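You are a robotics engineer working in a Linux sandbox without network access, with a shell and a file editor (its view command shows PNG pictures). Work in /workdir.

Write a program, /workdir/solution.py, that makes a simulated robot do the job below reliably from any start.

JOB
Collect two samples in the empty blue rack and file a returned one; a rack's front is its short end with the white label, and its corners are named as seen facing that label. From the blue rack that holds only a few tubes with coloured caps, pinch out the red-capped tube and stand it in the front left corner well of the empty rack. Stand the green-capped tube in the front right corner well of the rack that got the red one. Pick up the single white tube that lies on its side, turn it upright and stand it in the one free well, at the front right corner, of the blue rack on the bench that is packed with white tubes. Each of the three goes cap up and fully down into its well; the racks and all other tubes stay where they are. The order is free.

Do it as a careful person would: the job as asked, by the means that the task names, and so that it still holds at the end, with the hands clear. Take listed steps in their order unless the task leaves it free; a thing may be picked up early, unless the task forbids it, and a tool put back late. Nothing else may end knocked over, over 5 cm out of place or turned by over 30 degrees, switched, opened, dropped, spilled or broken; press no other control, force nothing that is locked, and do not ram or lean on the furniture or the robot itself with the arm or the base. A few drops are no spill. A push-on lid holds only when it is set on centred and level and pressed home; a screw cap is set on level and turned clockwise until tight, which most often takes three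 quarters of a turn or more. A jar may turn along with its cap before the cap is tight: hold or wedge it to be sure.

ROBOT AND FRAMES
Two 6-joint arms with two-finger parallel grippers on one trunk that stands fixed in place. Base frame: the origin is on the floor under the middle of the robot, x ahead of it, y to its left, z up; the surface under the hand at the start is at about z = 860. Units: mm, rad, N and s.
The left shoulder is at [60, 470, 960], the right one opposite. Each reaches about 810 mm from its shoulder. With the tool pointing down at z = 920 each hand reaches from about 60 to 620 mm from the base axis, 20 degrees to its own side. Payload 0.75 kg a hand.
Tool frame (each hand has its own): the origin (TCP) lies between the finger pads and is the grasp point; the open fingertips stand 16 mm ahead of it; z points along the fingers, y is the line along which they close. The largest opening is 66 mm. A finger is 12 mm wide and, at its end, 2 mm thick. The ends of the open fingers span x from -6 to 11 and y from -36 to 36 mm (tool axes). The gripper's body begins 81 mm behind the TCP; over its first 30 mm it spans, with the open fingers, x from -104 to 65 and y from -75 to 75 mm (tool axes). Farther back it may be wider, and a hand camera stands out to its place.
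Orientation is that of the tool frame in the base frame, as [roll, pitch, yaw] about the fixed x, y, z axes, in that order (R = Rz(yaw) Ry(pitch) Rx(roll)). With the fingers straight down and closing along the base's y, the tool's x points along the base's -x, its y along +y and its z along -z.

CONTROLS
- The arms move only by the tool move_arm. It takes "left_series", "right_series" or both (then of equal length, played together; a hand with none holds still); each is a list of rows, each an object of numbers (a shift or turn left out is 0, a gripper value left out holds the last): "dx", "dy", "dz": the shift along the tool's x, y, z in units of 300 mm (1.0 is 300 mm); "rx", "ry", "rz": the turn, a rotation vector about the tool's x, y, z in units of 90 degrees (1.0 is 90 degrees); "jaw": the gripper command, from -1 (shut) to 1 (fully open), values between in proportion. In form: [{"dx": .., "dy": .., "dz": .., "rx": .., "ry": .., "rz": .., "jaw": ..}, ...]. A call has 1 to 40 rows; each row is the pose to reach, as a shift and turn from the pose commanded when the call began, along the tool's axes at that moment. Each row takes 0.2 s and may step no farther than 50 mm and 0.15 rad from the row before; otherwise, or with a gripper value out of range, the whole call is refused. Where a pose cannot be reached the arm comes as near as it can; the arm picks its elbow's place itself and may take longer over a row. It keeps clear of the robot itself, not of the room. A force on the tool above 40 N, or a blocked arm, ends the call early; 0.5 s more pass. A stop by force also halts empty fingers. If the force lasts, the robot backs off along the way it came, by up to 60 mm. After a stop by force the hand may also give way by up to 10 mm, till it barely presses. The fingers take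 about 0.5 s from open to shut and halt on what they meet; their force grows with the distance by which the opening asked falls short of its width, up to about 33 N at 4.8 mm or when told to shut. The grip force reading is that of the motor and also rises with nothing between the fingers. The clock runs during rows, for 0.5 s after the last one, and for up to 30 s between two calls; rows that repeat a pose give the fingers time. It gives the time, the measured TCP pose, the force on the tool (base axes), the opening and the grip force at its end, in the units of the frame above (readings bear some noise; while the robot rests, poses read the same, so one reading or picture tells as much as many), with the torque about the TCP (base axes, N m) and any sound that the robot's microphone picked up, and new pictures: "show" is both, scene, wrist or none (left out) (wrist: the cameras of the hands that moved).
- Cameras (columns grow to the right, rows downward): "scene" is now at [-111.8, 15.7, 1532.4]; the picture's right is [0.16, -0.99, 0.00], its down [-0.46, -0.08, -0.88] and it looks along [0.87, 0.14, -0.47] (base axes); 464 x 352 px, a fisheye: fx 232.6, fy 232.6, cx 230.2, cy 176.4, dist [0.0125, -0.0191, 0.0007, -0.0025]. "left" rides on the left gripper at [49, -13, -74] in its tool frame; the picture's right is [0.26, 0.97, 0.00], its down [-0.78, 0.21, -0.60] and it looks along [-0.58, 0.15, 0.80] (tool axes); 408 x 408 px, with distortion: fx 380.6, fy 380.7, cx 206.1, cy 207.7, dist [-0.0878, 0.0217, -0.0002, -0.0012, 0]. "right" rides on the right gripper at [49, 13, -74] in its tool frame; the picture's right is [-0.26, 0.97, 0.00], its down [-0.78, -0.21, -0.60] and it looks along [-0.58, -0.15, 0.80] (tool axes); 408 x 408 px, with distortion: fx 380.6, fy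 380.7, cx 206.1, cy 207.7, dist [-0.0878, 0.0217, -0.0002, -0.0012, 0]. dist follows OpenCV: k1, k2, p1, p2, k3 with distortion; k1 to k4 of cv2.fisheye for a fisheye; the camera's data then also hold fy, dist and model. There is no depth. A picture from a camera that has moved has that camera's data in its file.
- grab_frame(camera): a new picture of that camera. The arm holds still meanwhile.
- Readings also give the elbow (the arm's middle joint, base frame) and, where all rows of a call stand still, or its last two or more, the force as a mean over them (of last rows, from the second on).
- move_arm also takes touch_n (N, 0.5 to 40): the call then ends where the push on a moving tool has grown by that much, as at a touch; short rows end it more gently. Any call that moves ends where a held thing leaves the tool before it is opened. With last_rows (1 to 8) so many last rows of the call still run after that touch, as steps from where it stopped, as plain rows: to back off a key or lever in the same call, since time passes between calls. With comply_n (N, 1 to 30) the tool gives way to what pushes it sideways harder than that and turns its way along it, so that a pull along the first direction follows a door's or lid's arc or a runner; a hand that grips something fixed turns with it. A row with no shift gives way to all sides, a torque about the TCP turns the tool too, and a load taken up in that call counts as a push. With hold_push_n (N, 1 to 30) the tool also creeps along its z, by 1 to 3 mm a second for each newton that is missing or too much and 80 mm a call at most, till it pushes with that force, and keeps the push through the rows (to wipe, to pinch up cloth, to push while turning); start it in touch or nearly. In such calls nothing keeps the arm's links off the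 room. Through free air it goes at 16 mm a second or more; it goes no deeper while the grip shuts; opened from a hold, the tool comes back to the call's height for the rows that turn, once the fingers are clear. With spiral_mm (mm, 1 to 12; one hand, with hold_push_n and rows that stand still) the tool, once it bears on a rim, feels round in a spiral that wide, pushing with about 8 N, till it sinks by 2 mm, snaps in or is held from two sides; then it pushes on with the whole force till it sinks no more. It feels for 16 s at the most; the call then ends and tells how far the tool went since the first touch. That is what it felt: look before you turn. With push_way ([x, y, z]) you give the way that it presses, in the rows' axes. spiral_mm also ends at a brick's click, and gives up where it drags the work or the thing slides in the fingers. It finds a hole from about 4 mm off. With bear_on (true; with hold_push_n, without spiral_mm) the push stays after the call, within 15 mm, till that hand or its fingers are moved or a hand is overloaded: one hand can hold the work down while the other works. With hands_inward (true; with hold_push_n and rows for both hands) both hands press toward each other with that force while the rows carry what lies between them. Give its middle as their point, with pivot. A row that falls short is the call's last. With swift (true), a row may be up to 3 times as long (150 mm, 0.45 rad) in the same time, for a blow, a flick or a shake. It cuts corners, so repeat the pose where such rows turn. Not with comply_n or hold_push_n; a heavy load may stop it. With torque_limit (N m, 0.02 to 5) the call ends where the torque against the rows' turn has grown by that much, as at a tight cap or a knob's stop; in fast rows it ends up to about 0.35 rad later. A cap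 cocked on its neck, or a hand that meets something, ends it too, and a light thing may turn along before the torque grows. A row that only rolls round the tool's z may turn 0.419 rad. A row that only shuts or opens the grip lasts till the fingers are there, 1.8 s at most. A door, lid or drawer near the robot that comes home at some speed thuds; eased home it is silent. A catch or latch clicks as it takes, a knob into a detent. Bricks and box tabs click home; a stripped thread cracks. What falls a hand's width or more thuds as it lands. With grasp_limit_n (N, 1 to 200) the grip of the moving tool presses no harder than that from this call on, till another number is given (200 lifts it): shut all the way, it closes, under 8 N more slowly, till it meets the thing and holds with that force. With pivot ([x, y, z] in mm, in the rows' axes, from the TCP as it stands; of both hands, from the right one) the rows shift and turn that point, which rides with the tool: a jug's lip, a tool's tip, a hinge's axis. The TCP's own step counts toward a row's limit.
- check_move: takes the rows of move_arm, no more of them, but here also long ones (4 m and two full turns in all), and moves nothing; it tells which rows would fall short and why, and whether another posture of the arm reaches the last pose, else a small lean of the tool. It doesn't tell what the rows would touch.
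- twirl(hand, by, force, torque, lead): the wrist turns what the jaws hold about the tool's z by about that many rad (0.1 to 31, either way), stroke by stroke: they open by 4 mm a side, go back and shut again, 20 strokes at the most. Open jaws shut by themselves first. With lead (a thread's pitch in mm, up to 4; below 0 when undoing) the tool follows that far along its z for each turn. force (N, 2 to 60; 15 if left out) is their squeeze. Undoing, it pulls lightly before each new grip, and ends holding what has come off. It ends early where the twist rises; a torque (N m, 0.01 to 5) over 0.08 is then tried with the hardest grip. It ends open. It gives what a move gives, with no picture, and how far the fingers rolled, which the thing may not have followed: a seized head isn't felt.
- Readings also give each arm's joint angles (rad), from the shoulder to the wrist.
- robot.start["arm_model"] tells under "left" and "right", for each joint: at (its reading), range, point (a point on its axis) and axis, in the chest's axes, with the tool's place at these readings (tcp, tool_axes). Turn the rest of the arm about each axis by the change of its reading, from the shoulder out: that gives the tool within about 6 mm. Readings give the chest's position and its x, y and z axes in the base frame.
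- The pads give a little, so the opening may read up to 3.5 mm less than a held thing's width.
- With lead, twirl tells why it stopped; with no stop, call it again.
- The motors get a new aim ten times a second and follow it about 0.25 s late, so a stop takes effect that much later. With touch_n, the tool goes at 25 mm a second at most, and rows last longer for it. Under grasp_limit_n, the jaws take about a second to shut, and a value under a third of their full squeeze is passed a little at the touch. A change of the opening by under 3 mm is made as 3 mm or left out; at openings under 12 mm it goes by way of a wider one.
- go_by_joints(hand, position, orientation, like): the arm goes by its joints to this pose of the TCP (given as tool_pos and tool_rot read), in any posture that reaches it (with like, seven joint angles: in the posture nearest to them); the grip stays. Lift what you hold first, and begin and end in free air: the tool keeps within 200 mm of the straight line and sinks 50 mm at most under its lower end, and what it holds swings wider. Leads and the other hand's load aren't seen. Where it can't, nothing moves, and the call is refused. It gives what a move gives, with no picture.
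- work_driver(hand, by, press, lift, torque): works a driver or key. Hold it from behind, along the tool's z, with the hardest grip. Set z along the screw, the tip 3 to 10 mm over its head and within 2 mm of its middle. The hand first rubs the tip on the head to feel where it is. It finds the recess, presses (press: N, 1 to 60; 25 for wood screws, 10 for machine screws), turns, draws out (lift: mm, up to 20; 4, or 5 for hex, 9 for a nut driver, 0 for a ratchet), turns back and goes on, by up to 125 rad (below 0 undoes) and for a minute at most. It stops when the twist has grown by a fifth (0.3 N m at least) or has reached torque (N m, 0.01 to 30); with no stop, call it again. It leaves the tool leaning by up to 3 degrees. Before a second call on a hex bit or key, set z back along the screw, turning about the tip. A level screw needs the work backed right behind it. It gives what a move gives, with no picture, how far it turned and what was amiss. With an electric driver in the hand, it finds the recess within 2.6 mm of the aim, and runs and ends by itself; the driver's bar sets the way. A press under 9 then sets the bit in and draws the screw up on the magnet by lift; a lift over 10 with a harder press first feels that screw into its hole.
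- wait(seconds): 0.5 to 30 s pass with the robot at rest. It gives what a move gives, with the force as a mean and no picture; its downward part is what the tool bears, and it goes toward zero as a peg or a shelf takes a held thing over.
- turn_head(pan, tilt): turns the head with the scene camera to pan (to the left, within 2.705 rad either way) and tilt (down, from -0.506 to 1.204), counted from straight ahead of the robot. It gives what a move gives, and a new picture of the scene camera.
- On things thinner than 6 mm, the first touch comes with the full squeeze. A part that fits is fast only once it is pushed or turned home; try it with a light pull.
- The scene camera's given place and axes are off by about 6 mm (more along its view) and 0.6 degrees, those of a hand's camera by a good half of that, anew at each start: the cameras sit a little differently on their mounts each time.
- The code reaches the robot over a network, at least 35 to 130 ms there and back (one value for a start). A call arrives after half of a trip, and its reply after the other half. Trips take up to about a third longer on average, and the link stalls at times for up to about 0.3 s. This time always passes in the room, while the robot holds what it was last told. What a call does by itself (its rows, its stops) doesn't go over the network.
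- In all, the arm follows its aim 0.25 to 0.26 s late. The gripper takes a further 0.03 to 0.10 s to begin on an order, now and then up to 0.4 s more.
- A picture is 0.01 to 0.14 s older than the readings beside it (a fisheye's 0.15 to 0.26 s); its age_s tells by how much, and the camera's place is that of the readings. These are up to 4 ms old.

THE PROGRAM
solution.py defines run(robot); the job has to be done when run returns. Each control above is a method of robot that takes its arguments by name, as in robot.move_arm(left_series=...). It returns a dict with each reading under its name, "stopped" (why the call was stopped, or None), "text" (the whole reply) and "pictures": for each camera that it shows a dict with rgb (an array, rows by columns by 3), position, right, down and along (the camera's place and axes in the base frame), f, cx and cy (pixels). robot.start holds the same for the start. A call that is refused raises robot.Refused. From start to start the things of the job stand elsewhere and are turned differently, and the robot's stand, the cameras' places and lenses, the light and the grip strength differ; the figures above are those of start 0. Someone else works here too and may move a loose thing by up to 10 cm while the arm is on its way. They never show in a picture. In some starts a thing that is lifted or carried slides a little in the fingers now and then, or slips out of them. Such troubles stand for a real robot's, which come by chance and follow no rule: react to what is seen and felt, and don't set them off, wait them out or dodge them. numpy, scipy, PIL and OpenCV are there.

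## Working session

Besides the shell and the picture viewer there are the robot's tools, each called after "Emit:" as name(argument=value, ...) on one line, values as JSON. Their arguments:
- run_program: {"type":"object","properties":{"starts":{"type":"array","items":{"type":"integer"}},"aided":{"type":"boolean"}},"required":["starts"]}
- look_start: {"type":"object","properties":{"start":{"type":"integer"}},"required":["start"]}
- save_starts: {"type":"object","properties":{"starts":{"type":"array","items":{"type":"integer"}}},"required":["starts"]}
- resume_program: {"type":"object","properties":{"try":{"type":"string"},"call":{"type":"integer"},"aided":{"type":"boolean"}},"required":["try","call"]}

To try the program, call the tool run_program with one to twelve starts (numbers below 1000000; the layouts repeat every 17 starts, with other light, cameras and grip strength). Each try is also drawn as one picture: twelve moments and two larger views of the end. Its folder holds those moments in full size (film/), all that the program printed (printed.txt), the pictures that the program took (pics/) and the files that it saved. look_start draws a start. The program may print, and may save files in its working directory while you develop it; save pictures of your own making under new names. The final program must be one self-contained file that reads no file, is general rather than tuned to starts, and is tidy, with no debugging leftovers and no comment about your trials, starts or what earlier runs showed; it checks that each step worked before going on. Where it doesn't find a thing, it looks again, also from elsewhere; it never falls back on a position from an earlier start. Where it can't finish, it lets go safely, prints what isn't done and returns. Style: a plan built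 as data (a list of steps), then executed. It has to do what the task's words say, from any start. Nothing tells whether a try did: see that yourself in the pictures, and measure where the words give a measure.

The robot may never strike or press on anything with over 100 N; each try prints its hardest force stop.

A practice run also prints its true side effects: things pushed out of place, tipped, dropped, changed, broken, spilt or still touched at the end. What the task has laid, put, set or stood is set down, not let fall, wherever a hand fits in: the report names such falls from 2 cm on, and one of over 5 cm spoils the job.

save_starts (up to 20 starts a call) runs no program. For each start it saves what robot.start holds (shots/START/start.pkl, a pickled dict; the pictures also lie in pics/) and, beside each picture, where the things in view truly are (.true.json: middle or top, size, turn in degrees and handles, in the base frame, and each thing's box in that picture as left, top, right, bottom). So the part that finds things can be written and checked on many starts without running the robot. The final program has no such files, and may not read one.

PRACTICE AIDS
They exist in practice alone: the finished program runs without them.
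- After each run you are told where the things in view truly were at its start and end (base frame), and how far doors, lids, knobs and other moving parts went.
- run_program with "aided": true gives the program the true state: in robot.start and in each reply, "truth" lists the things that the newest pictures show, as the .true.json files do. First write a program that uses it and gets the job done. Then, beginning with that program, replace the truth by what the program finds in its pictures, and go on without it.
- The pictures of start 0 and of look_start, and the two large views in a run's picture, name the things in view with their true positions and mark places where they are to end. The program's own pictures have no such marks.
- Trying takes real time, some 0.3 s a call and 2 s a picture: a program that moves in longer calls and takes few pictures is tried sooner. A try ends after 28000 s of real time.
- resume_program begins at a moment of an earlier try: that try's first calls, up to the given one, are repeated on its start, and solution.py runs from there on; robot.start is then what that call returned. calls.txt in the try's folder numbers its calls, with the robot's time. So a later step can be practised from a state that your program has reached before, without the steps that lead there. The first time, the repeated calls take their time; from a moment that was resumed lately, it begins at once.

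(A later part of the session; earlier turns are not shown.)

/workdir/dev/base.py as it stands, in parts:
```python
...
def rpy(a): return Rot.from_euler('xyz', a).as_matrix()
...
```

```bash
cd /workdir; ls runs/003_start0 runs/003_start0/pics; cut -c1-200 runs/003_start0/printed.txt | head -52
```

```text
runs/003_start0:
calls.txt
film
film.png
log.pkl
pics
printed.txt
solution.py

runs/003_start0/pics:
000_left.json
000_left.png
000_right.json
000_right.png
000_scene.json
000_scene.png
002_left.json
002_left.png
003_left.json
003_left.png
006_left.json
006_left.png
007_left.json
007_left.png
008_left.json
008_left.png
009_left.json
009_left.png
011_left.json
011_left.png
012_left.json
012_left.png
013_left.json
013_left.png
016_right.json
016_right.png
017_right.json
017_right.png
018_right.json
018_right.png
<class 'list'> [{'name': 'empty rack well a1', 'top': [410.0, 57.0, 862.0], 'size': [8.0, 8.0], 'yaw': 170.0}, {'name': 'green capped tube', 'centre': [520.0, -31.0, 881.0], 'size': [8.0, 8.0, 38.0], 
 right t 1.6 cmd [ 330. -260. 1060.] err [ 0.8  1.9 -3.9] [-0.17  0.52 -0.06] F [10.1, 9.0, 5.1] w 66.1 0.0 q [0.665, -0.038, 0.0, 1.63, -0.002, 1.569, 0.663] None
stray100 left t 3.3 cmd [410. 179. 960.] err [-2.6  0.6  2.1] [ 0.    0.29 -0.  ] F [-13.9, 11.0, -2.8] w 66.1 0.1 q [0.696, 0.36, 0.0, 1.405, 0.002, 1.391, 0.693] None
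stray40 left t 4.3 cmd [410. 179. 905.] err [ 1.2 -2.6  8.5] [-0.58 -0.29  0.  ] F [2.2, -2.0, 6.3] w 23.0 0.1 q [0.695, 0.41, 0.0, 1.492, 0.003, 1.239, 0.691] None
 left t 5.7 cmd [ 410.  179. 1000.] err [ -1.5  -0.6 -16.6] [ 0.8   1.49 -0.02] F [-0.7, 0.5, -8.6] w 66.1 0.0 q [0.696, 0.372, 0.0, 1.314, 0.003, 1.496, 0.691] None
empty high left t 7.7 cmd [ 385.   20. 1000.] err [0.9 2.3 2.6] [-0.4  -0.29 -0.11] F [-9.8, 15.1, -4.7] w 66.1 0.0 q [0.941, 0.915, 0.0, 0.295, 0.0, 1.937, 0.939] None
empty low left t 8.9 cmd [390.  20. 940.] err [ -0.9   0.7 -17.7] [ 1.66  1.2  -0.03] F [21.8, -31.9, 2.8] w 66.1 0.0 q [0.939, 0.862, 0.0, 0.668, 0.0, 1.658, 0.935] None
empty a1 left t 9.9 cmd [410.  57. 925.] err [ -1.9  -1.2 -16.7] [1.61 1.2  0.03] F [20.3, -25.6, 1.2] w 0.0 22.5 q [0.873, 0.768, 0.0, 0.892, -0.002, 1.527, 0.871] None
src high left t 12.1 cmd [ 480.   40. 1000.] err [  0.   -2.  -18.7] [1.63 1.24 0.12] F [21.4, -24.0, 4.3] w 66.1 0.0 q [0.805, 0.628, 0.0, 0.949, -0.017, 1.162, 0.035] None
src low left t 13.3 cmd [520.  32. 945.] err [-1.8  1.2  1.4] [ 0.47  0.53 -0.08] F [-20.5, 18.4, -3.4] w 23.0 0.1 q [0.759, 0.766, 0.0, 0.826, 0.007, 1.126, -0.016] None
src high left t 15.2 cmd [ 480.   40. 1000.] err [ 0.8  0.6 -2. ] [ 0.19  0.42 -0.23] F [-16.7, 22.1, -7.9] w 65.5 0.0 q [0.904, 0.759, 0.0, 0.668, -0.337, 1.447, 0.895] None
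src low left t 16.4 cmd [520.  10. 945.] err [-1.4  0.2  1.1] [-0.18  0.44  0.1 ] F [-10.7, 14.6, -1.0] w 65.5 0.0 q [0.906, 1.059, 0.0, 0.293, -0.401, 1.461, 0.887] None
 left t 19.2 cmd [ 330.  220. 1060.] err [ 3.6 -4.7 -5.6] [ 0.21  0.11 -0.21] F [11.3, -11.8, 3.9] w 65.5 0.1 q [0.75, 0.051, 0.0, 1.529, -0.002, 1.567, 0.745] None
full high right t 20.6 cmd [ 380. -190. 1000.] err [-1.8 -2.8  2.4] [ 0.29  0.   -0.  ] F [-9.8, -10.4, -4.7] w 66.1 0.0 q [0.717, 0.227, 0.0, 1.468, 0.002, 1.456, 0.716] None
full low right t 21.7 cmd [ 370. -201.  940.] err [0.8 2.8 7.3] [ 0.81 -0.51  0.07] F [2.6, 2.2, 5.0] w 16.8 0.1 q [0.719, 0.229, 0.0, 1.651, 0.0, 1.257, 0.716] None
full low right t 23.9 cmd [ 370. -201.  940.] err [-0.3  0.8 -5.3] [-0.49  0.91 -0.14] F [11.2, 10.7, -0.7] w 16.8 0.1 q [0.698, 0.019, 0.0, 2.042, 0.063, 0.665, -0.126] None
step right t 24.7 cmd [ 371. -201.  940.] err [-1.   0.4 -5.1] [-0.41  0.83 -0.08] F [7.9, 8.6, -0.1] w 16.8 0.0 q [0.696, 0.019, 0.0, 2.044, 0.066, 0.661, -0.131] None
step right t 25.4 cmd [ 372. -201.  940.] err [-1.7  0.3 -4.8] [-0.41  0.83 -0.14] F [2.2, 3.3, -2.6] w 16.8 0.0 q [0.695, 0.019, 0.0, 2.044, 0.066, 0.661, -0.133] None
step right t 26.2 cmd [ 373. -201.  940.] err [-2.4  0.  -4.7] [-0.37  0.79 -0.14] F [2.0, 3.6, -2.2] w 16.8 0.2 q [0.693, 0.017, 0.0, 2.044, 0.068, 0.661, -0.134] None
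step right t 27.0 cmd [ 374. -201.  940.] err [-2.8 -0.6 -4.8] [-0.37  0.79 -0.14] F [-2.4, -1.5, -4.1] w 16.8 0.0 q [0.691, 0.017, 0.0, 2.044, 0.07, 0.661, -0.138] None
step right t 27.8 cmd [ 375. -201.  940.] err [-3.  -1.  -4.4] [-0.33  0.67 -0.22] F [-2.3, 0.2, -4.6] w 16.8 0.0 q [0.688, 0.017, 0.0, 2.042, 0.072, 0.661, -0.141] None
step right t 28.5 cmd [ 376. -201.  940.] err [-3.1 -1.2 -3.8] [-0.25  0.59 -0.11] F [-6.0, -3.8, -4.5] w 16.8 0.0 q [0.686, 0.017, 0.0, 2.04, 0.072, 0.661, -0.145] None
step right t 29.3 cmd [ 375. -201.  940.] err [-1.8 -1.1 -3.6] [-0.25  0.59 -0.11] F [-2.0, -1.4, -3.0] w 16.8 0.0 q [0.686, 0.017, 0.0, 2.04, 0.073, 0.661, -0.145] None
step right t 30.1 cmd [ 374. -201.  940.] err [-0.7 -1.1 -3.5] [-0.25  0.59 -0.11] F [1.1, 1.2, -4.1] w 16.8 0.0 q [0.686, 0.017, 0.0, 2.04, 0.073, 0.661, -0.145] None
step right t 30.8 cmd [ 373. -201.  940.] err [-0.3 -0.2 -3.3] [-0.17  0.66 -0.23] F [6.4, 3.1, -1.8] w 16.8 0.0 q [0.689, 0.017, 0.0, 2.04, 0.072, 0.661, -0.138] None
step right t 31.6 cmd [ 372. -201.  940.] err [ 0.3  0.1 -3.3] [-0.17  0.66 -0.23] F [7.4, 5.2, -2.4] w 16.8 0.0 q [0.691, 0.017, 0.0, 2.04, 0.07, 0.661, -0.136] None
step right t 32.4 cmd [ 371. -201.  940.] err [ 0.   0.5 -3.8] [-0.25  0.74 -0.23] F [10.5, 6.3, 0.8] w 16.8 0.0 q [0.695, 0.017, 0.0, 2.042, 0.068, 0.661, -0.133] None
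step right t 33.1 cmd [ 370. -201.  940.] err [ 0.1 -0.1 -5. ] [-0.33  0.82 -0.23] F [11.2, 7.6, -0.1] w 16.8 0.1 q [0.695, 0.017, 0.0, 2.046, 0.068, 0.661, -0.131] None
step right t 33.9 cmd [ 370. -200.  940.] err [-0.8  0.1 -4.8] [-0.33  0.82 -0.23] F [6.0, 3.5, -2.1] w 16.8 0.0 q [0.698, 0.016, 0.0, 2.046, 0.065, 0.661, -0.126] None
step right t 34.6 cmd [ 370. -199.  940.] err [-1.  -0.6 -4.7] [-0.33  0.82 -0.23] F [3.1, 0.0, -3.9] w 16.8 0.1 q [0.7, 0.016, 0.0, 2.046, 0.065, 0.661, -0.124] None
step right t 35.4 cmd [ 370. -198.  940.] err [-1.3 -1.6 -4.5] [-0.33  0.82 -0.23] F [0.9, -0.2, -4.4] w 16.8 0.1 q [0.7, 0.016, 0.0, 2.046, 0.063, 0.661, -0.122] None
step right t 36.2 cmd [ 370. -197.  940.] err [-1.6 -2.2 -4.2] [-0.25  0.74 -0.23] F [-3.2, -4.3, -5.5] w 16.8 0.0 q [0.703, 0.016, 0.0, 2.046, 0.063, 0.661, -0.12] None
step right t 37.0 cmd [ 370. -196.  940.] err [-1.6 -2.3 -4. ] [-0.25  0.74 -0.23] F [-3.0, -3.5, -3.8] w 16.8 0.0 q [0.703, 0.016, 0.0, 2.044, 0.061, 0.661, -0.117] None
step right t 37.7 cmd [ 370. -195.  940.] err [-1.9 -2.8 -3.7] [-0.25  0.74 -0.23] F [-4.0, -4.2, -4.0] w 16.8 0.1 q [0.707, 0.016, 0.0, 2.044, 0.059, 0.661, -0.113] None
step right t 38.5 cmd [ 370. -196.  940.] err [-1.9 -1.5 -3.5] [-0.17  0.66 -0.23] F [0.1, 0.2, -1.7] w 16.8 0.1 q [0.707, 0.016, 0.0, 2.044, 0.059, 0.661, -0.112] None
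step right t 39.2 cmd [ 370. -197.  940.] err [-1.8 -0.4 -3.3] [-0.17  0.66 -0.23] F [-1.0, 0.0, -0.8] w 16.8 0.1 q [0.707, 0.016, 0.0, 2.042, 0.059, 0.66, -0.112] None
step right t 40.0 cmd [ 370. -198.  940.] err [-1.8  0.6 -3.3] [-0.17  0.66 -0.17] F [3.7, 4.8, -1.3] w 16.8 0.0 q [0.707, 0.016, 0.0, 2.042, 0.059, 0.66, -0.113] None
step right t 40.8 cmd [ 370. -199.  940.] err [-1.3  0.9 -3.1] [-0.21  0.63 -0.2 ] F [5.2, 4.3, -0.5] w 16.8 0.0 q [0.705, 0.016, 0.0, 2.044, 0.059, 0.66, -0.119] None
step right t 41.6 cmd [ 370. -200.  940.] err [-0.9  1.3 -3.2] [-0.17  0.51 -0.11] F [6.6, 6.9, 1.4] w 16.8 0.0 q [0.702, 0.016, 0.0, 2.044, 0.063, 0.66, -0.122] None
step right t 42.3 cmd [ 370. -201.  940.] err [-0.3  1.4 -3.6] [-0.25  0.59 -0.11] F [9.5, 8.0, 0.4] w 16.8 0.0 q [0.698, 0.014, 0.0, 2.044, 0.065, 0.66, -0.127] None
step right t 43.1 cmd [ 370. -201.  941.] err [-0.1  1.  -4.6] [-0.25  0.59 -0.17] F [5.3, 6.4, -4.0] w 16.8 0.1 q [0.698, 0.014, 0.0, 2.046, 0.065, 0.66, -0.129] None
step right t 43.9 cmd [ 370. -201.  942.] err [-0.3  0.8 -5.8] [-0.33  0.67 -0.17] F [4.5, 4.4, -5.5] w 16.8 0.1 q [0.696, 0.014, 0.0, 2.046, 0.065, 0.661, -0.129] None
step right t 44.6 cmd [ 370. -201.  943.] err [-0.6  0.5 -6.8] [-0.33  0.75 -0.14] F [5.6, 4.3, -6.0] w 16.8 0.1 q [0.696, 0.014, 0.0, 2.046, 0.065, 0.665, -0.129] None
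step right t 45.4 cmd [ 370. -201.  944.] err [-0.9  0.  -7.1] [-0.33  0.75 -0.14] F [4.4, 4.8, -6.2] w 16.8 0.1 q [0.696, 0.012, 0.0, 2.044, 0.065, 0.667, -0.127] None
step right t 46.2 cmd [ 370. -201.  945.] err [-1.3 -0.3 -8.1] [-0.46  0.95 -0.18] F [2.1, 3.9, -8.1] w 16.8 0.1 q [0.696, 0.01, 0.0, 2.044, 0.065, 0.67, -0.127] None
step right t 46.9 cmd [ 370. -201.  946.] err [-1.7 -0.4 -8.3] [-0.46  0.95 -0.18] F [1.0, 1.1, -8.2] w 16.8 0.1 q [0.696, 0.009, 0.0, 2.044, 0.065, 0.674, -0.127] None
step right t 47.7 cmd [ 370. -201.  945.] err [-1.6 -0.3 -7. ] [-0.46  0.95 -0.18] F [4.5, 3.4, -4.5] w 16.8 0.0 q [0.696, 0.009, 0.0, 2.044, 0.065, 0.674, -0.127] None
step right t 48.5 cmd [ 370. -201.  944.] err [-1.6 -0.2 -5.8] [-0.46  0.95 -0.18] F [4.3, 3.5, -4.6] w 16.8 0.0 q [0.696, 0.009, 0.0, 2.044, 0.065, 0.674, -0.127] None
step right t 49.2 cmd [ 370. -201.  943.] err [-1.5 -0.2 -4.7] [-0.45  0.87 -0.14] F [7.0, 6.8, -1.5] w 16.8 0.0 q [0.696, 0.009, 0.0, 2.044, 0.065, 0.672, -0.127] None
step right t 50.0 cmd [ 370. -201.  942.] err [-1.1  0.  -3.4] [-0.33  0.67 -0.17] F [5.7, 6.5, -0.6] w 16.8 0.1 q [0.696, 0.009, 0.0, 2.044, 0.065, 0.67, -0.129] None
step right t 50.8 cmd [ 370. -201.  941.] err [-0.2  0.6 -2. ] [-0.13  0.47 -0.17] F [5.8, 6.3, 1.1] w 16.8 0.1 q [0.696, 0.007, 0.0, 2.044, 0.065, 0.665, -0.129] None
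step right t 51.5 cmd [ 370. -201.  940.] err [-0.2  0.6 -1. ] [-0.13  0.47 -0.17] F [5.6, 5.1, 1.9] w 16.8 0.1 q [0.696, 0.007, 0.0, 2.044, 0.065, 0.663, -0.129] None
```

View /workdir/runs/003_start0/film.png

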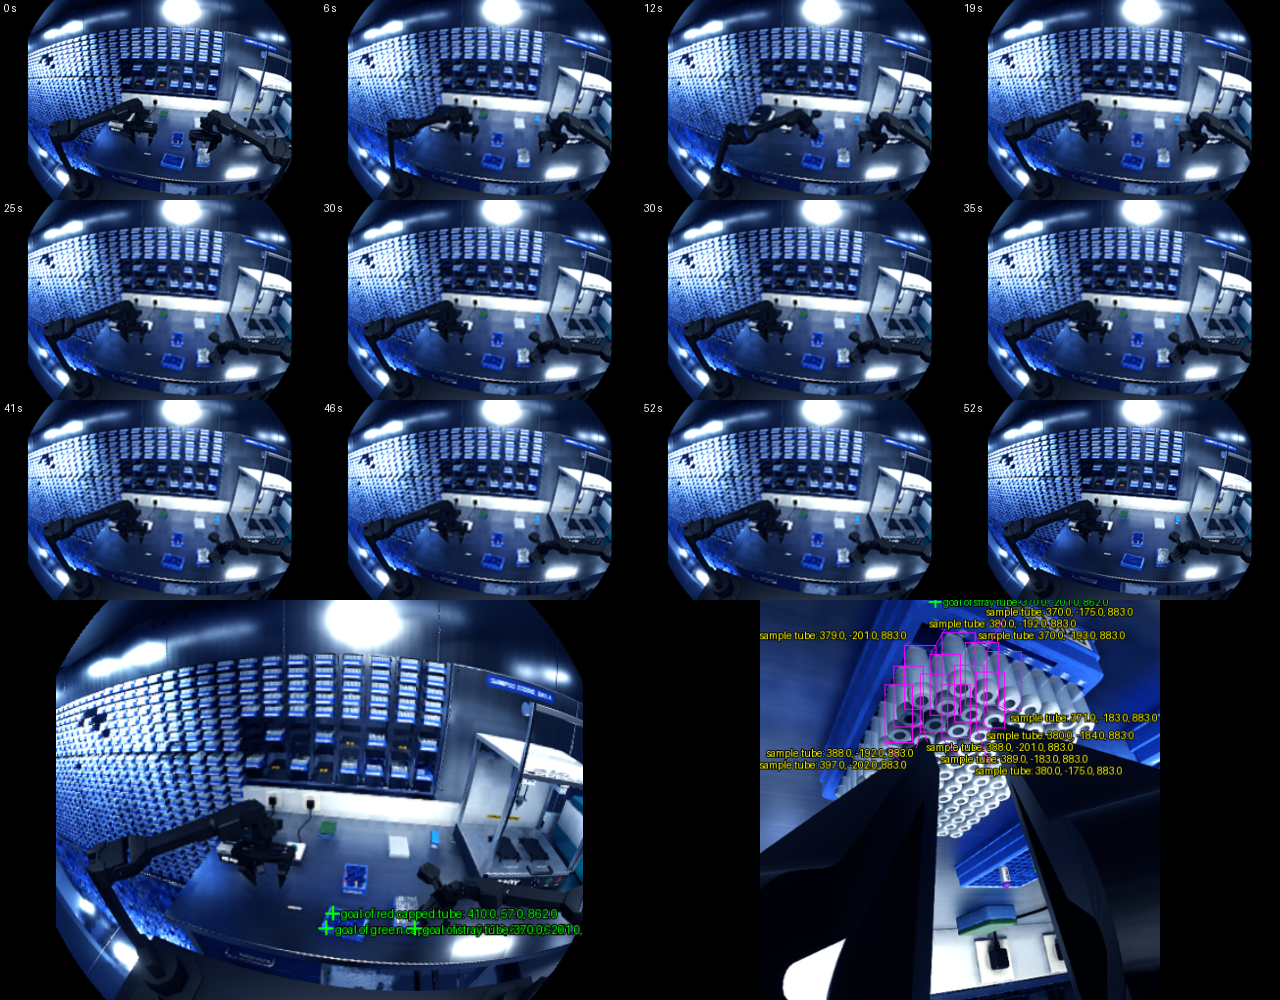

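```bash
cd /workdir; cat > dev/mont.py <<'E'
import sys,cv2,numpy as np,glob
def mont(ims,out,cols=3,scale=1.0,labels=None):
    o=[]
    for i,im in enumerate(ims):
        if scale!=1: im=cv2.resize(im,None,fx=scale,fy=scale,interpolation=cv2.INTER_CUBIC)
        im=np.ascontiguousarray(im)
        if labels: cv2.putText(im,labels[i],(3,14),0,0.5,(0,255,255),1)
        o.append(im)
    h=max(i.shape[0] for i in o); w=max(i.shape[1] for i in o)
    rows=(len(o)+cols-1)//cols
    M=np.zeros((rows*h,cols*w,3),np.uint8)
    for i,im in enumerate(o): M[i//cols*h:i//cols*h+im.shape[0],i%cols*w:i%cols*w+im.shape[1]]=im
    cv2.imwrite(out,M)
if __name__=='__main__':
    d=sys.argv[1]; cols=int(sys.argv[2]); sc=float(sys.argv[3])
    fs=[sorted(glob.glob(f'{d}/pics/{a}*.png'))[0] for a in sys.argv[4:]]
    mont([cv2.imread(f)[::-1,::-1] if 'scene' not in f else cv2.imread(f) for f in fs],'dev/m.png',cols,sc,[f.split('/')[-1] for f in fs])
E
python3 dev/mont.py runs/003_start0 3 1.3 002 003 006 007 008 009; cp dev/m.png dev/m1.png; python3 dev/mont.py runs/003_start0 3 1.3 011 012 013 016 017 018
```

```text
(no output)
```

View /workdir/dev/m1.png

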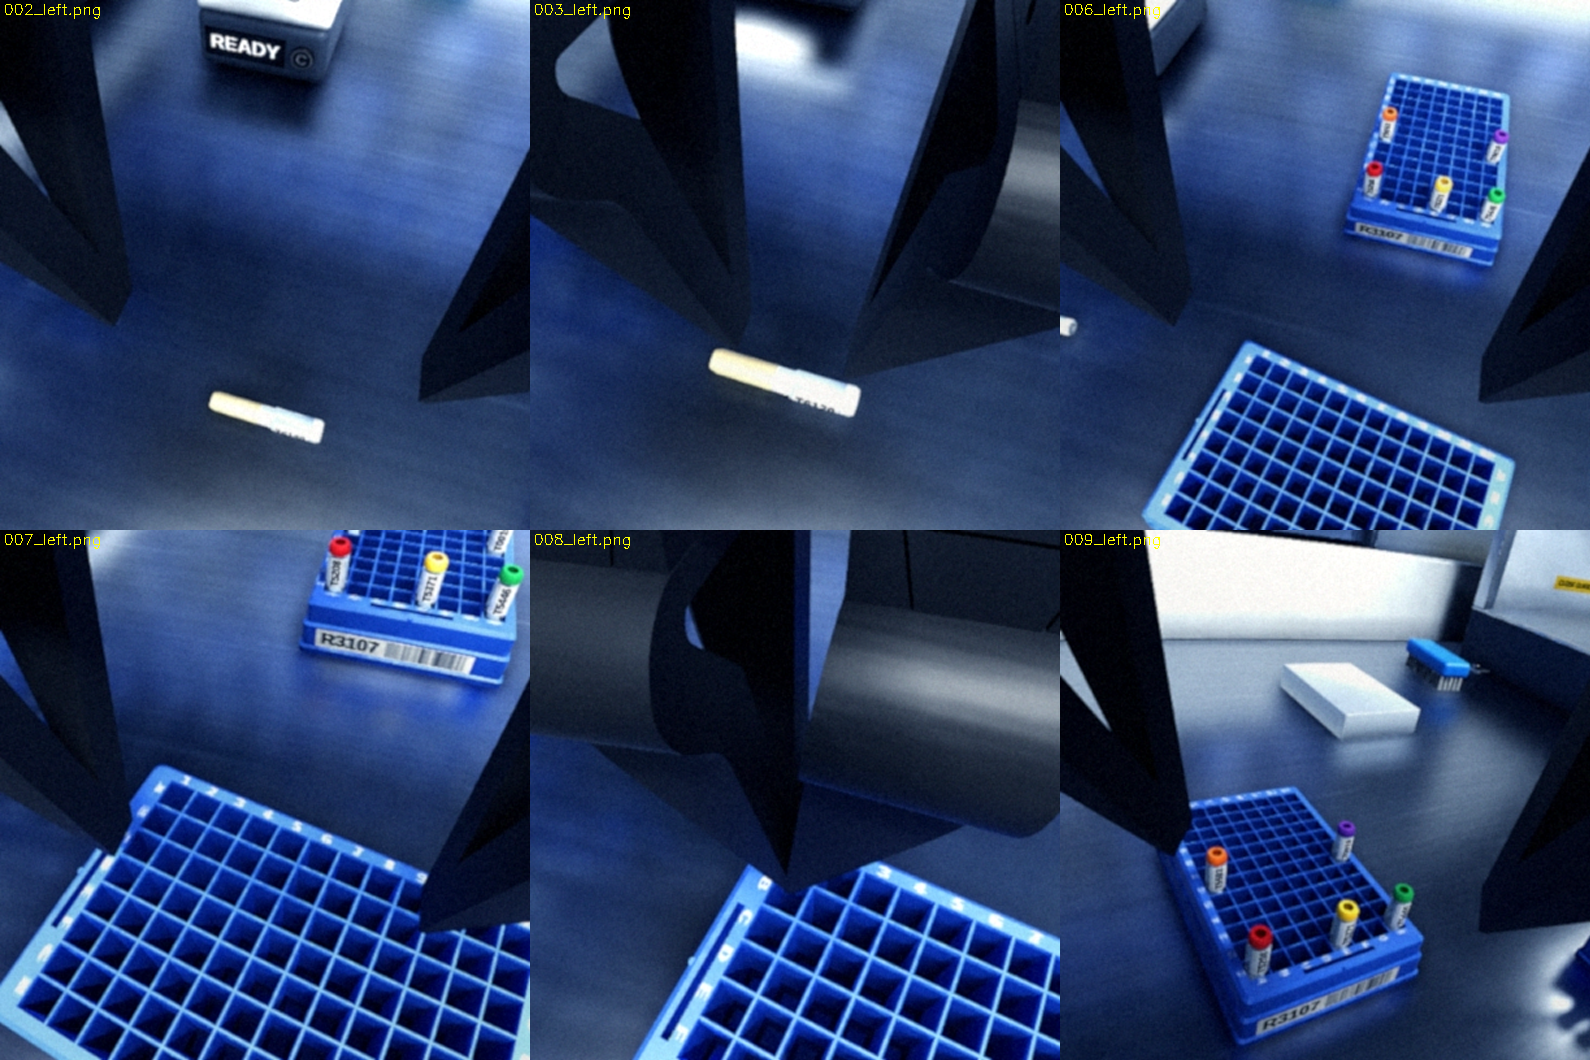

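View /workdir/dev/m.png

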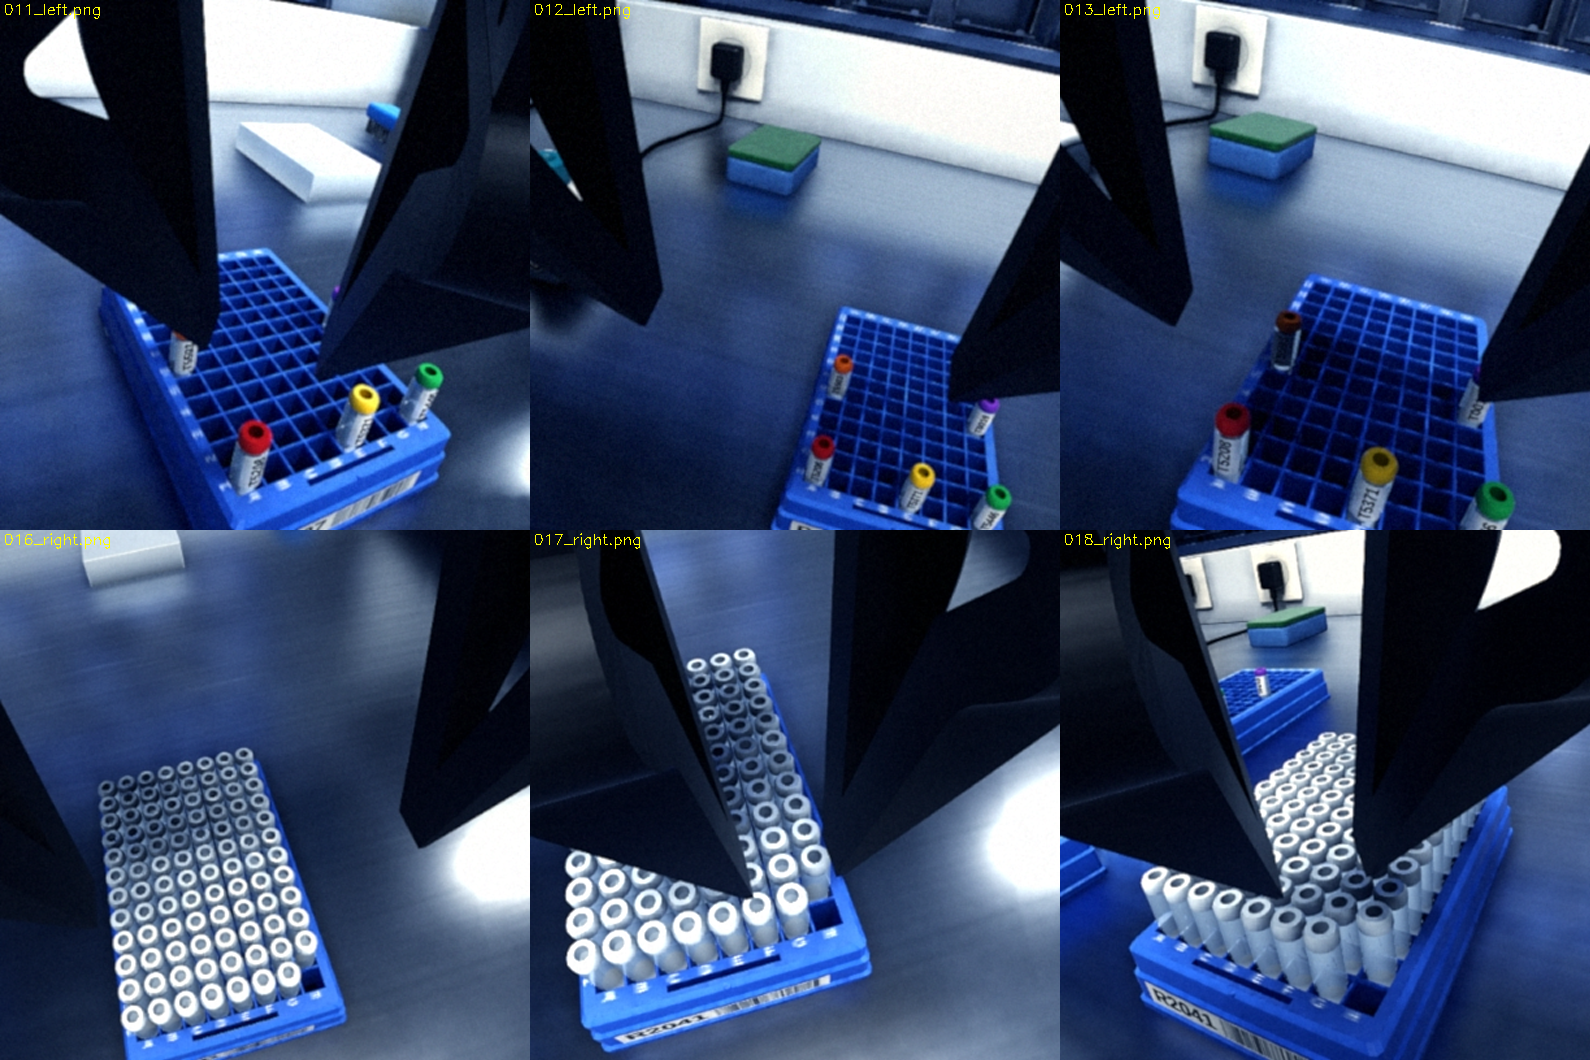

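```bash
cd /workdir; python3 - <<'E'
import json,glob,pickle
seen={}
for f in glob.glob('shots/*/pics/*.true.json'):
    for t in json.load(open(f))['things']:
        seen.setdefault(t['name'],t)
for e in pickle.load(open('runs/003_start0/log.pkl','rb')):
    for t in e['reply'].get('truth',[]): seen.setdefault(t['name'],t)
for k,v in seen.items(): print(v)
E
python3 - <<'E'
import cv2,sys
sys.path.insert(0,'/workdir/dev')
from mont import mont
d='/workdir/runs/003_start0/pics/'
g=lambda n:cv2.imread(d+n+'.png')[::-1,::-1]
mont([g('003_left')[230:350,125:275],g('011_left')[285:405,140:290],g('007_left')[0:120,225:375],g('018_right')[270:390,130:280],g('008_left')[230:350,130:280],g('017_right')[230:350,130:280]],'/workdir/dev/m.png',3,3.5)
E
```

```text
{'name': 'red capped tube', 'centre': [520.0, 32.0, 881.0], 'size': [8.0, 8.0, 38.0], 'yaw': -90.0, 'tilt': 0, 'foot_top_z': [862.0, 900.0]}
{'name': 'empty rack well a1', 'top': [431.0, -47.0, 862.0], 'size': [8.0, 8.0], 'yaw': 72.0}
{'name': 'green capped tube', 'centre': [520.0, -31.0, 881.0], 'size': [8.0, 8.0, 38.0], 'yaw': -90.0, 'tilt': 0, 'foot_top_z': [862.0, 900.0]}
{'name': 'empty rack well h1', 'top': [450.0, 13.0, 862.0], 'size': [8.0, 8.0], 'yaw': 72.0}
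{'name': 'stray tube', 'centre': [410.0, 179.0, 864.0], 'size': [8.0, 8.0, 42.0], 'yaw': -90.0, 'tilt': 89, 'foot_top_z': [859.0, 868.0]}
{'name': 'full rack well h1', 'top': [370.0, -201.0, 862.0], 'size': [8.0, 8.0], 'yaw': -90.0}
{'name': 'sample tube', 'centre': [371.0, -139.0, 883.0], 'size': [8.0, 8.0, 42.0], 'yaw': 135.0, 'tilt': 0, 'foot_top_z': [862.0, 904.0]}
{'name': 'empty tube rack', 'centre': [382.0, -8.0, 872.0], 'size': [86.0, 128.0, 25.0], 'yaw': -151.0, 'tilt': 0, 'foot_top_z': [860.0, 885.0], 'box': [211, 252, 255, 285]}
{'name': 'tube cap', 'centre': [520.0, 32.0, 902.0], 'size': [8.0, 8.0, 4.0], 'yaw': -90.0, 'tilt': 0, 'foot_top_z': [900.0, 904.0]}
{'name': 'yellow capped tube', 'centre': [520.0, -4.0, 881.0], 'size': [8.0, 8.0, 38.0], 'yaw': -90.0, 'tilt': 0, 'foot_top_z': [862.0, 900.0]}
{'name': 'order rack', 'centre': [570.0, 0.0, 872.0], 'size': [86.0, 128.0, 25.0], 'yaw': -90.0, 'tilt': 0, 'foot_top_z': [860.0, 885.0]}
{'name': 'spent tube', 'centre': [565.0, -31.0, 883.0], 'size': [8.0, 8.0, 42.0], 'yaw': -90.0, 'tilt': 0, 'foot_top_z': [862.0, 904.0]}
{'name': 'orange capped tube', 'centre': [565.0, 32.0, 881.0], 'size': [8.0, 8.0, 38.0], 'yaw': -90.0, 'tilt': 0, 'foot_top_z': [862.0, 900.0]}
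```

View /workdir/dev/m.png

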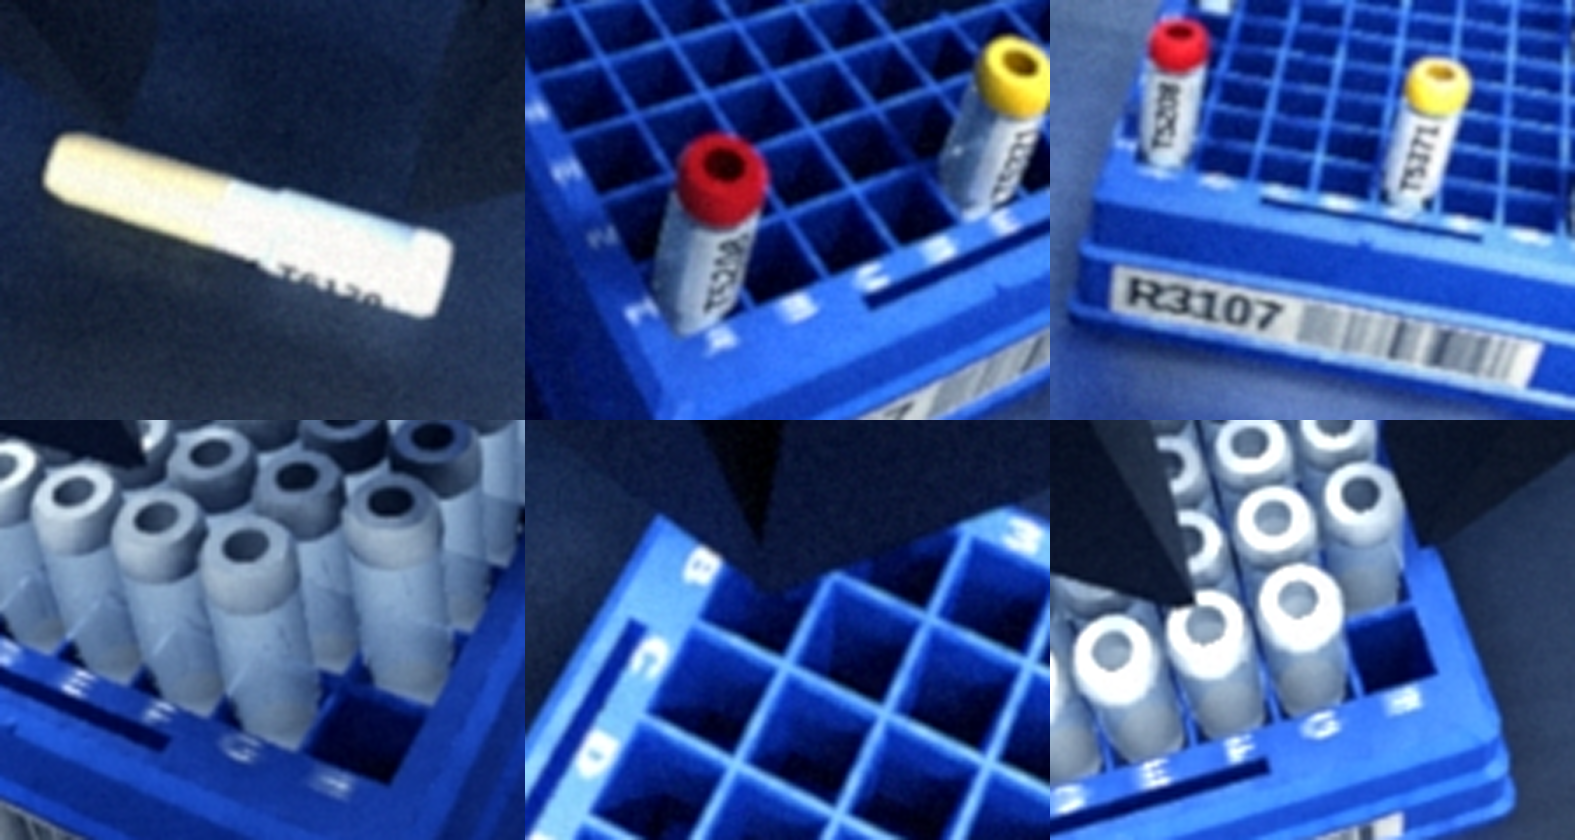

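```bash
cd /workdir; cat > dev/vis0.py <<'E'
import numpy as np, cv2, json
from scipy.spatial.transform import Rotation as Rot
from scipy.spatial import cKDTree
from scipy.optimize import least_squares
def rv(v): return Rot.from_rotvec(v).as_matrix()
def torv(R): return Rot.from_matrix(R).as_rotvec()
def pose(R=None,p=(0,0,0)):
    T=np.eye(4)
    if R is not None: T[:3,:3]=R
    T[:3,3]=p; return T
def inv(T): return pose(T[:3,:3].T,-T[:3,:3].T@T[:3,3])
def apply(T,P): return np.asarray(P)@T[:3,:3].T+T[:3,3]
class Pic:
    def __init__(s,d):
        s.rgb=np.asarray(d['rgb']); s.K=np.array([[d['f'],0,d['cx']],[0,d['fy'],d['cy']],[0,0,1]]); s.dist=np.array(d['dist'],float)
        R=np.array([d['right'],d['down'],d['along']],float).T
        s.T=pose(Rot.from_matrix(R).as_matrix(),d['position'])
    def project(s,Pc):
        z=np.maximum(Pc[...,2],1e-3); x=Pc[...,0]/z; y=Pc[...,1]/z
        r2=np.minimum(x*x+y*y,1.5); k1,k2,p1,p2,k3=s.dist
        g=1+r2*(k1+r2*(k2+r2*k3))
        xd=x*g+2*p1*x*y+p2*(r2+2*x*x); yd=y*g+p1*(r2+2*y*y)+2*p2*x*y
        return np.stack([s.K[0,0]*xd+s.K[0,2],s.K[1,1]*yd+s.K[1,2]],-1)
    def bev(s,Tc,u0,u1,v0,v1,res,z=0):
        U,V=np.meshgrid(np.arange(u0,u1+1e-6,res),np.arange(v0,v1+1e-6,res))
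        px=s.project(apply(inv(Tc),np.stack([U,V,np.full_like(U,z)],-1))).astype(np.float32)
        return cv2.remap(s.rgb,px[...,0],px[...,1],cv2.INTER_LINEAR),px
def load(f):
    d=json.load(open(f+'.json')); d['rgb']=cv2.imread(f+'.png')[:,:,::-1].copy(); return Pic(d)
def rackT(c,yaw):  # yaw as in truth
    return pose(rv([0,0,np.radians(yaw)]),[c[0],c[1],885])
E
cat > dev/t1.py <<'E'
import sys; sys.path.insert(0,'dev')
from vis0 import *
from mont import mont
ims=[]
d='runs/003_start0/pics/'
E=rackT((387.6,111.3-100,0),170)
a1=np.array([410,57.]);h1=np.array([348,68.]);u=(h1-a1)/np.linalg.norm(h1-a1);c=(a1+h1)/2+49.5*np.array([-u[1],u[0]])
print(c,np.degrees(np.arctan2(u[1],u[0])))
E=rackT(c,170); S=rackT((570,0),-90); F=rackT((419.5,-169.7),-90)
for f,T,z in [('006_left',E,0),('007_left',E,0),('008_left',E,0),('006_left',S,0),('011_left',S,0),('012_left',S,0),('016_right',F,19),('017_right',F,19),('018_right',F,19),('000_right',F,19)]:
    p=load(d+f); b,_=p.bev(inv(T)@p.T,-70,70,-90,90,0.45,z); b=b[::-1].copy()
    cv2.rectangle(b,(int(34/.45),int(36/.45)),(int(106/.45),int(144/.45)),(255,0,0))
    ims.append(b[:,:,::-1])
mont(ims,'dev/m.png',5)
E
python3 dev/t1.py
```

```text
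[370.35278438  13.76114833] 169.939310204677
```

View /workdir/dev/m.png

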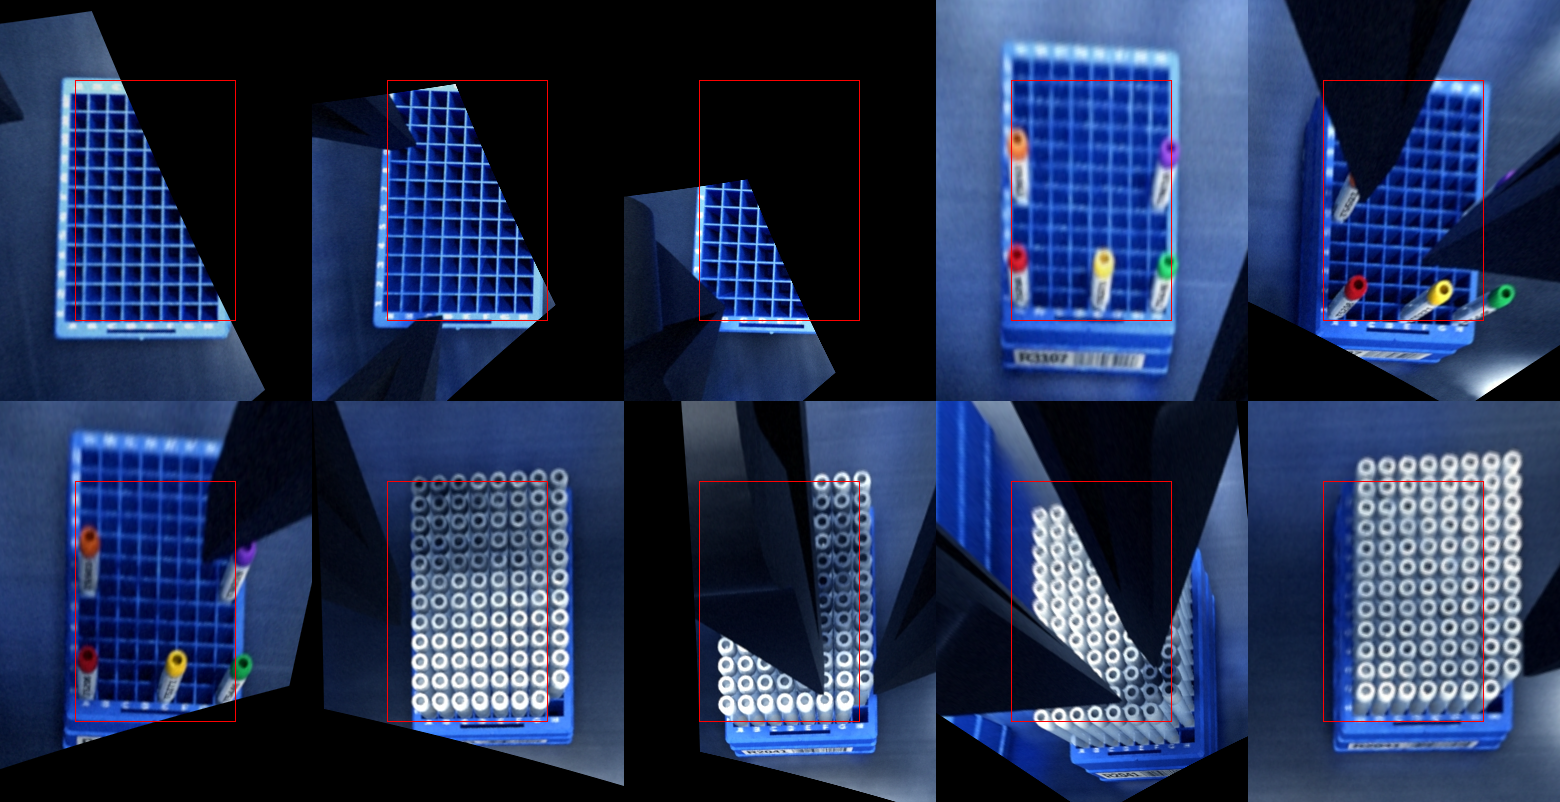

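```bash
cd /workdir; cat > dev/kin0.py <<'E'
J6=[0,1,3,4,5,6]
def pose(R=None,p=(0,0,0)):
    T=np.eye(4)
    if R is not None: T[:3,:3]=R
    T[:3,3]=p; return T
def inv(T): return pose(T[:3,:3].T,-T[:3,:3].T@T[:3,3])
class Kin:
    def __init__(s,start,side):
        m=start['arm_model'][side]; c=np.array(start['chest position'],float)
        s.at=np.array(m['at'])[J6]; s.pt=np.array(m['point'])[J6]+c; ax=np.array(m['axis'])[J6]; s.ax=ax/np.linalg.norm(ax,axis=1)[:,None]
        s.range=np.array(m['range'])[J6]
        s.T0=pose(Rot.from_matrix(np.array(m['tool_axes']).T).as_matrix(),np.array(m['tcp'])+c)
    def fk(s,q,jac=False):
        T=np.eye(4); A=[];P=[]
        for a,p,d in zip(s.ax,s.pt,q-s.at):
            A.append(T[:3,:3]@a);P.append(T[:3,:3]@p+T[:3,3])
            R=rv(a*d); T=T@pose(R,p-R@p)
        T=T@s.T0
        if not jac: return T
        A=np.array(A);P=np.array(P)
        return T,np.vstack([np.cross(A,T[:3,3]-P).T,A.T])
    def ik(s,T,q):
        q=q.copy()
        for _ in range(60):
            F,J=s.fk(q,True); e=np.r_[T[:3,3]-F[:3,3],200*torv(T[:3,:3]@F[:3,:3].T)]
            if np.abs(e).max()<1e-3: break
            J[3:]*=200
            d=np.linalg.solve(J.T@J+np.eye(6)*1.0,J.T@e); q+=d*min(1,0.3/np.abs(d).max())
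        return q
E
cat > dev/t2.py <<'E'
exec(open('dev/base.py').read()); exec(open('dev/kin0.py').read())
np.set_printoptions(suppress=True,linewidth=200,precision=1)
st=pickle.load(open('shots/0/start.pkl','rb'))
K={s:Kin(st,s) for s in('left','right')}
for e in pickle.load(open('runs/003_start0/log.pkl','rb'))[:30]:
    s=e['side'];r=e['reply'];q=np.array(r[s+'_joint angles'])[J6]
    M=pose(rpy(r[s+'_tool_rot']),r[s+'_tool_pos']); F=K[s].fk(q)
    qc=K[s].ik(pose(e['cmd'][1],e['cmd'][0]),q); qm=K[s].ik(M,q)
    print(e['tag'][:10].ljust(10),s[0],F[:3,3]-M[:3,3],1000*torv(F[:3,:3]@M[:3,:3].T),'q-qc',1000*(q-qc),'qm-q',1000*(qm-q))
E
python3 dev/t2.py
```

```text
           r [ 0.3  0.1 -0.2] [ 0.  -0.8  1.7] q-qc [ 1.1 12.7 -1.   2.7 -3.3  0.4] qm-q [-0.  -0.7  0.2  0.5  1.1  1.6]
stray100   l [-0.1 -0.3  0.1] [-1.  -0.4 -0.1] q-qc [ 1.7 -7.2  3.8  3.8  6.3  0.9] qm-q [-0.5  0.3 -0.1 -0.5  0.8 -0.3]
stray40    l [ 0.2 -0.2  0.6] [-1.  -1.4 -0.5] q-qc [  0.7  -9.  -17.7   4.8  14.7  -1.4] qm-q [-0.1  0.9  0.7  0.1  0.1  0.4]
           l [-0.1 -0.3  0.4] [ 0.8 -0.7 -1.9] q-qc [  1.7  24.1  17.7   4.7 -12.9  -0.9] qm-q [-1.2 -0.1  1.4  1.1 -1.3  0.6]
empty high l [ 0.2  0.3 -0.7] [2.7 0.4 2.5] q-qc [ -3.8 -27.8  47.4  -1.3 -23.4  -3.8] qm-q [ 0.1 -3.7  4.8  1.3 -3.5 -1.9]
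empty low  l [-0.2 -0.2  0.5] [-0.3 -1.2 -1. ] q-qc [ 1.4 35.3 -8.2 -1.1  7.8 -0.2] qm-q [-0.7  0.9 -0.1  0.8  0.1  0.3]
empty a1   l [-0.2 -0.1 -0.1] [-0.6 -1.  -0.1] q-qc [  5.4  38.7 -13.9  -2.3   9.    5.9] qm-q [-0.6  1.4 -3.1  0.4  2.8 -0.5]
src high   l [-0.1 -0.3  0.9] [-3.5 -0.3  0.3] q-qc [  4.3  35.5 -11.   -4.8   8.3   7.1] qm-q [ 0.2  1.8 -0.8 -2.1  1.9 -0.2]
src low    l [0.  0.3 0.1] [-0.6 -0.1  3.2] q-qc [ 0.3 -1.2 -6.1 -0.3 19.2  2.4] qm-q [ 0.   1.5 -2.5  1.1  1.5 -3.5]
src high   l [0.4 0.2 0.1] [ 0.1 -1.2  0.2] q-qc [-3.8  5.7 -5.6  4.9  3.6 -9.1] qm-q [ 0.4  0.3 -0.6  1.   1.1 -0. ]
src low    l [-0.   0.3  0.4] [-0.2 -1.3  1.7] q-qc [ -0.3 -10.9  14.7   5.6  -0.5   5.2] qm-q [ -0.1   8.1 -15.4   1.7   7.   -4.7]
           l [ 0.1  0.2 -0.3] [ 1.5 -0.1 -0.5] q-qc [ 3.4 22.6 -8.3 -2.5 -9.5 -0.7] qm-q [-0.  -0.3 -0.6  1.2  0.   0.5]
full high  r [-0.8 -0.  -0.4] [ 0.9  2.6 -0.5] q-qc [ -3.8 -15.2  15.1   6.1  -1.8  -4. ] qm-q [-0.1  1.1 -3.  -2.4  0.5 -0.3]
full low   r [-0.2  0.1  0.3] [-0.6 -0.3  0.5] q-qc [  2.2 -10.4 -11.6   4.4   6.1  -0.9] qm-q [-0.7  0.4  0.4  0.7 -1.  -0.3]
full low   r [-0.   0.1  0.4] [-0.1 -0.2 -0.1] q-qc [ 1.6 16.2 -6.9  1.5  8.2  4.3] qm-q [-0.5  0.4  0.9  0.8 -1.2 -1.2]
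step       r [ 0.1  0.2 -0.2] [ 0.3 -0.1 -0.2] q-qc [ 1.6 13.9 -2.1  3.2  3.6  2.1] qm-q [-0.4 -0.8  0.3  0.1  0.8 -0.6]
step       r [ 0.1  0.  -0.5] [-0.3 -0.7  1.7] q-qc [ 2.5 11.6  0.8  1.9  2.9  2.9] qm-q [ 0.1 -0.8 -0.8 -0.3  1.9  2.1]
step       r [ 0.2 -0.1  0.3] [ 1.3 -0.7 -0.4] q-qc [2.5 7.2 3.7 2.7 2.3 4.6] qm-q [ 0.7  0.7 -0.3 -1.2  0.9  1.1]
step       r [-0.   0.1  0.4] [ 1.5 -0.7  0.3] q-qc [2.4 4.9 6.5 3.4 1.6 3.4] qm-q [ 0.2  1.1 -0.4 -1.5  0.8  1.4]
step       r [0.3 0.2 0.7] [2.5 0.  0.5] q-qc [1.3 2.6 7.4 4.1 0.9 3.1] qm-q [ 1.4  0.7  1.2 -4.2 -0.5  4.3]
step       r [0.5 0.2 0.8] [ 1.3 -1.3  0.2] q-qc [1.2 0.3 8.3 2.9 0.3 1.8] qm-q [ 0.6  0.7  1.6 -0.7 -0.5  1.2]
step       r [0.1 0.1 0.6] [ 1.9 -0.7 -0.3] q-qc [-0.7  2.6  5.4  5.1  0.9 -0.9] qm-q [ 0.3  1.2  0.2 -1.6  0.4  0.9]
step       r [-0.   0.1  0.5] [ 1.9 -0.7 -0.3] q-qc [-2.6  4.9  2.5  6.4  1.6 -3.6] qm-q [ 0.1  1.3 -0.3 -1.5  0.8  0.6]
step       r [-0.2  0.1  0.3] [ 2.  -0.5 -1. ] q-qc [-1.5  7.2 -0.3  6.7  2.3  0.6] qm-q [-0.1  1.3 -1.1 -1.2  1.4 -0.5]
step       r [-0.1  0.2  0.3] [ 1.2 -1.   0.1] q-qc [-1.5  9.6 -3.2  5.9  2.9 -0.1] qm-q [-0.6  1.  -0.7 -0.2  1.3 -0.4]
step       r [-0.3  0.5  0.1] [ 0.8 -1.2  2.3] q-qc [ 0.6 11.9 -4.1  5.2  3.6  0.1] qm-q [-1.1  0.4 -0.6 -0.8  1.6  1.9]
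step       r [-0.4  0.2 -0.1] [0.3 1.1 0.5] q-qc [-1.4 14.2 -2.9  6.5  4.2 -0.7] qm-q [-0.6 -0.1 -0.1 -1.2 -0.4  0.4]
step       r [-0.  -0.3  0.1] [0.3 0.1 0.3] q-qc [-0.7 11.3 -0.5  5.2  3.9  0.9] qm-q [ 0.9  0.8 -0.8 -1.2  0.   2. ]
step       r [-0.4  0.  -0. ] [0.9 0.7 0.5] q-qc [-1.1  9.3  1.9  6.8  3.6 -0.6] qm-q [ 0.   0.8 -1.1 -2.   0.3  1.6]
step       r [ 0.1 -0.2 -0.2] [ 0.1  0.1 -0.4] q-qc [-3.4  7.4  4.3  6.4  3.2 -2. ] qm-q [ 0.6 -0.2 -0.6 -0.4  0.8  0.5]
```

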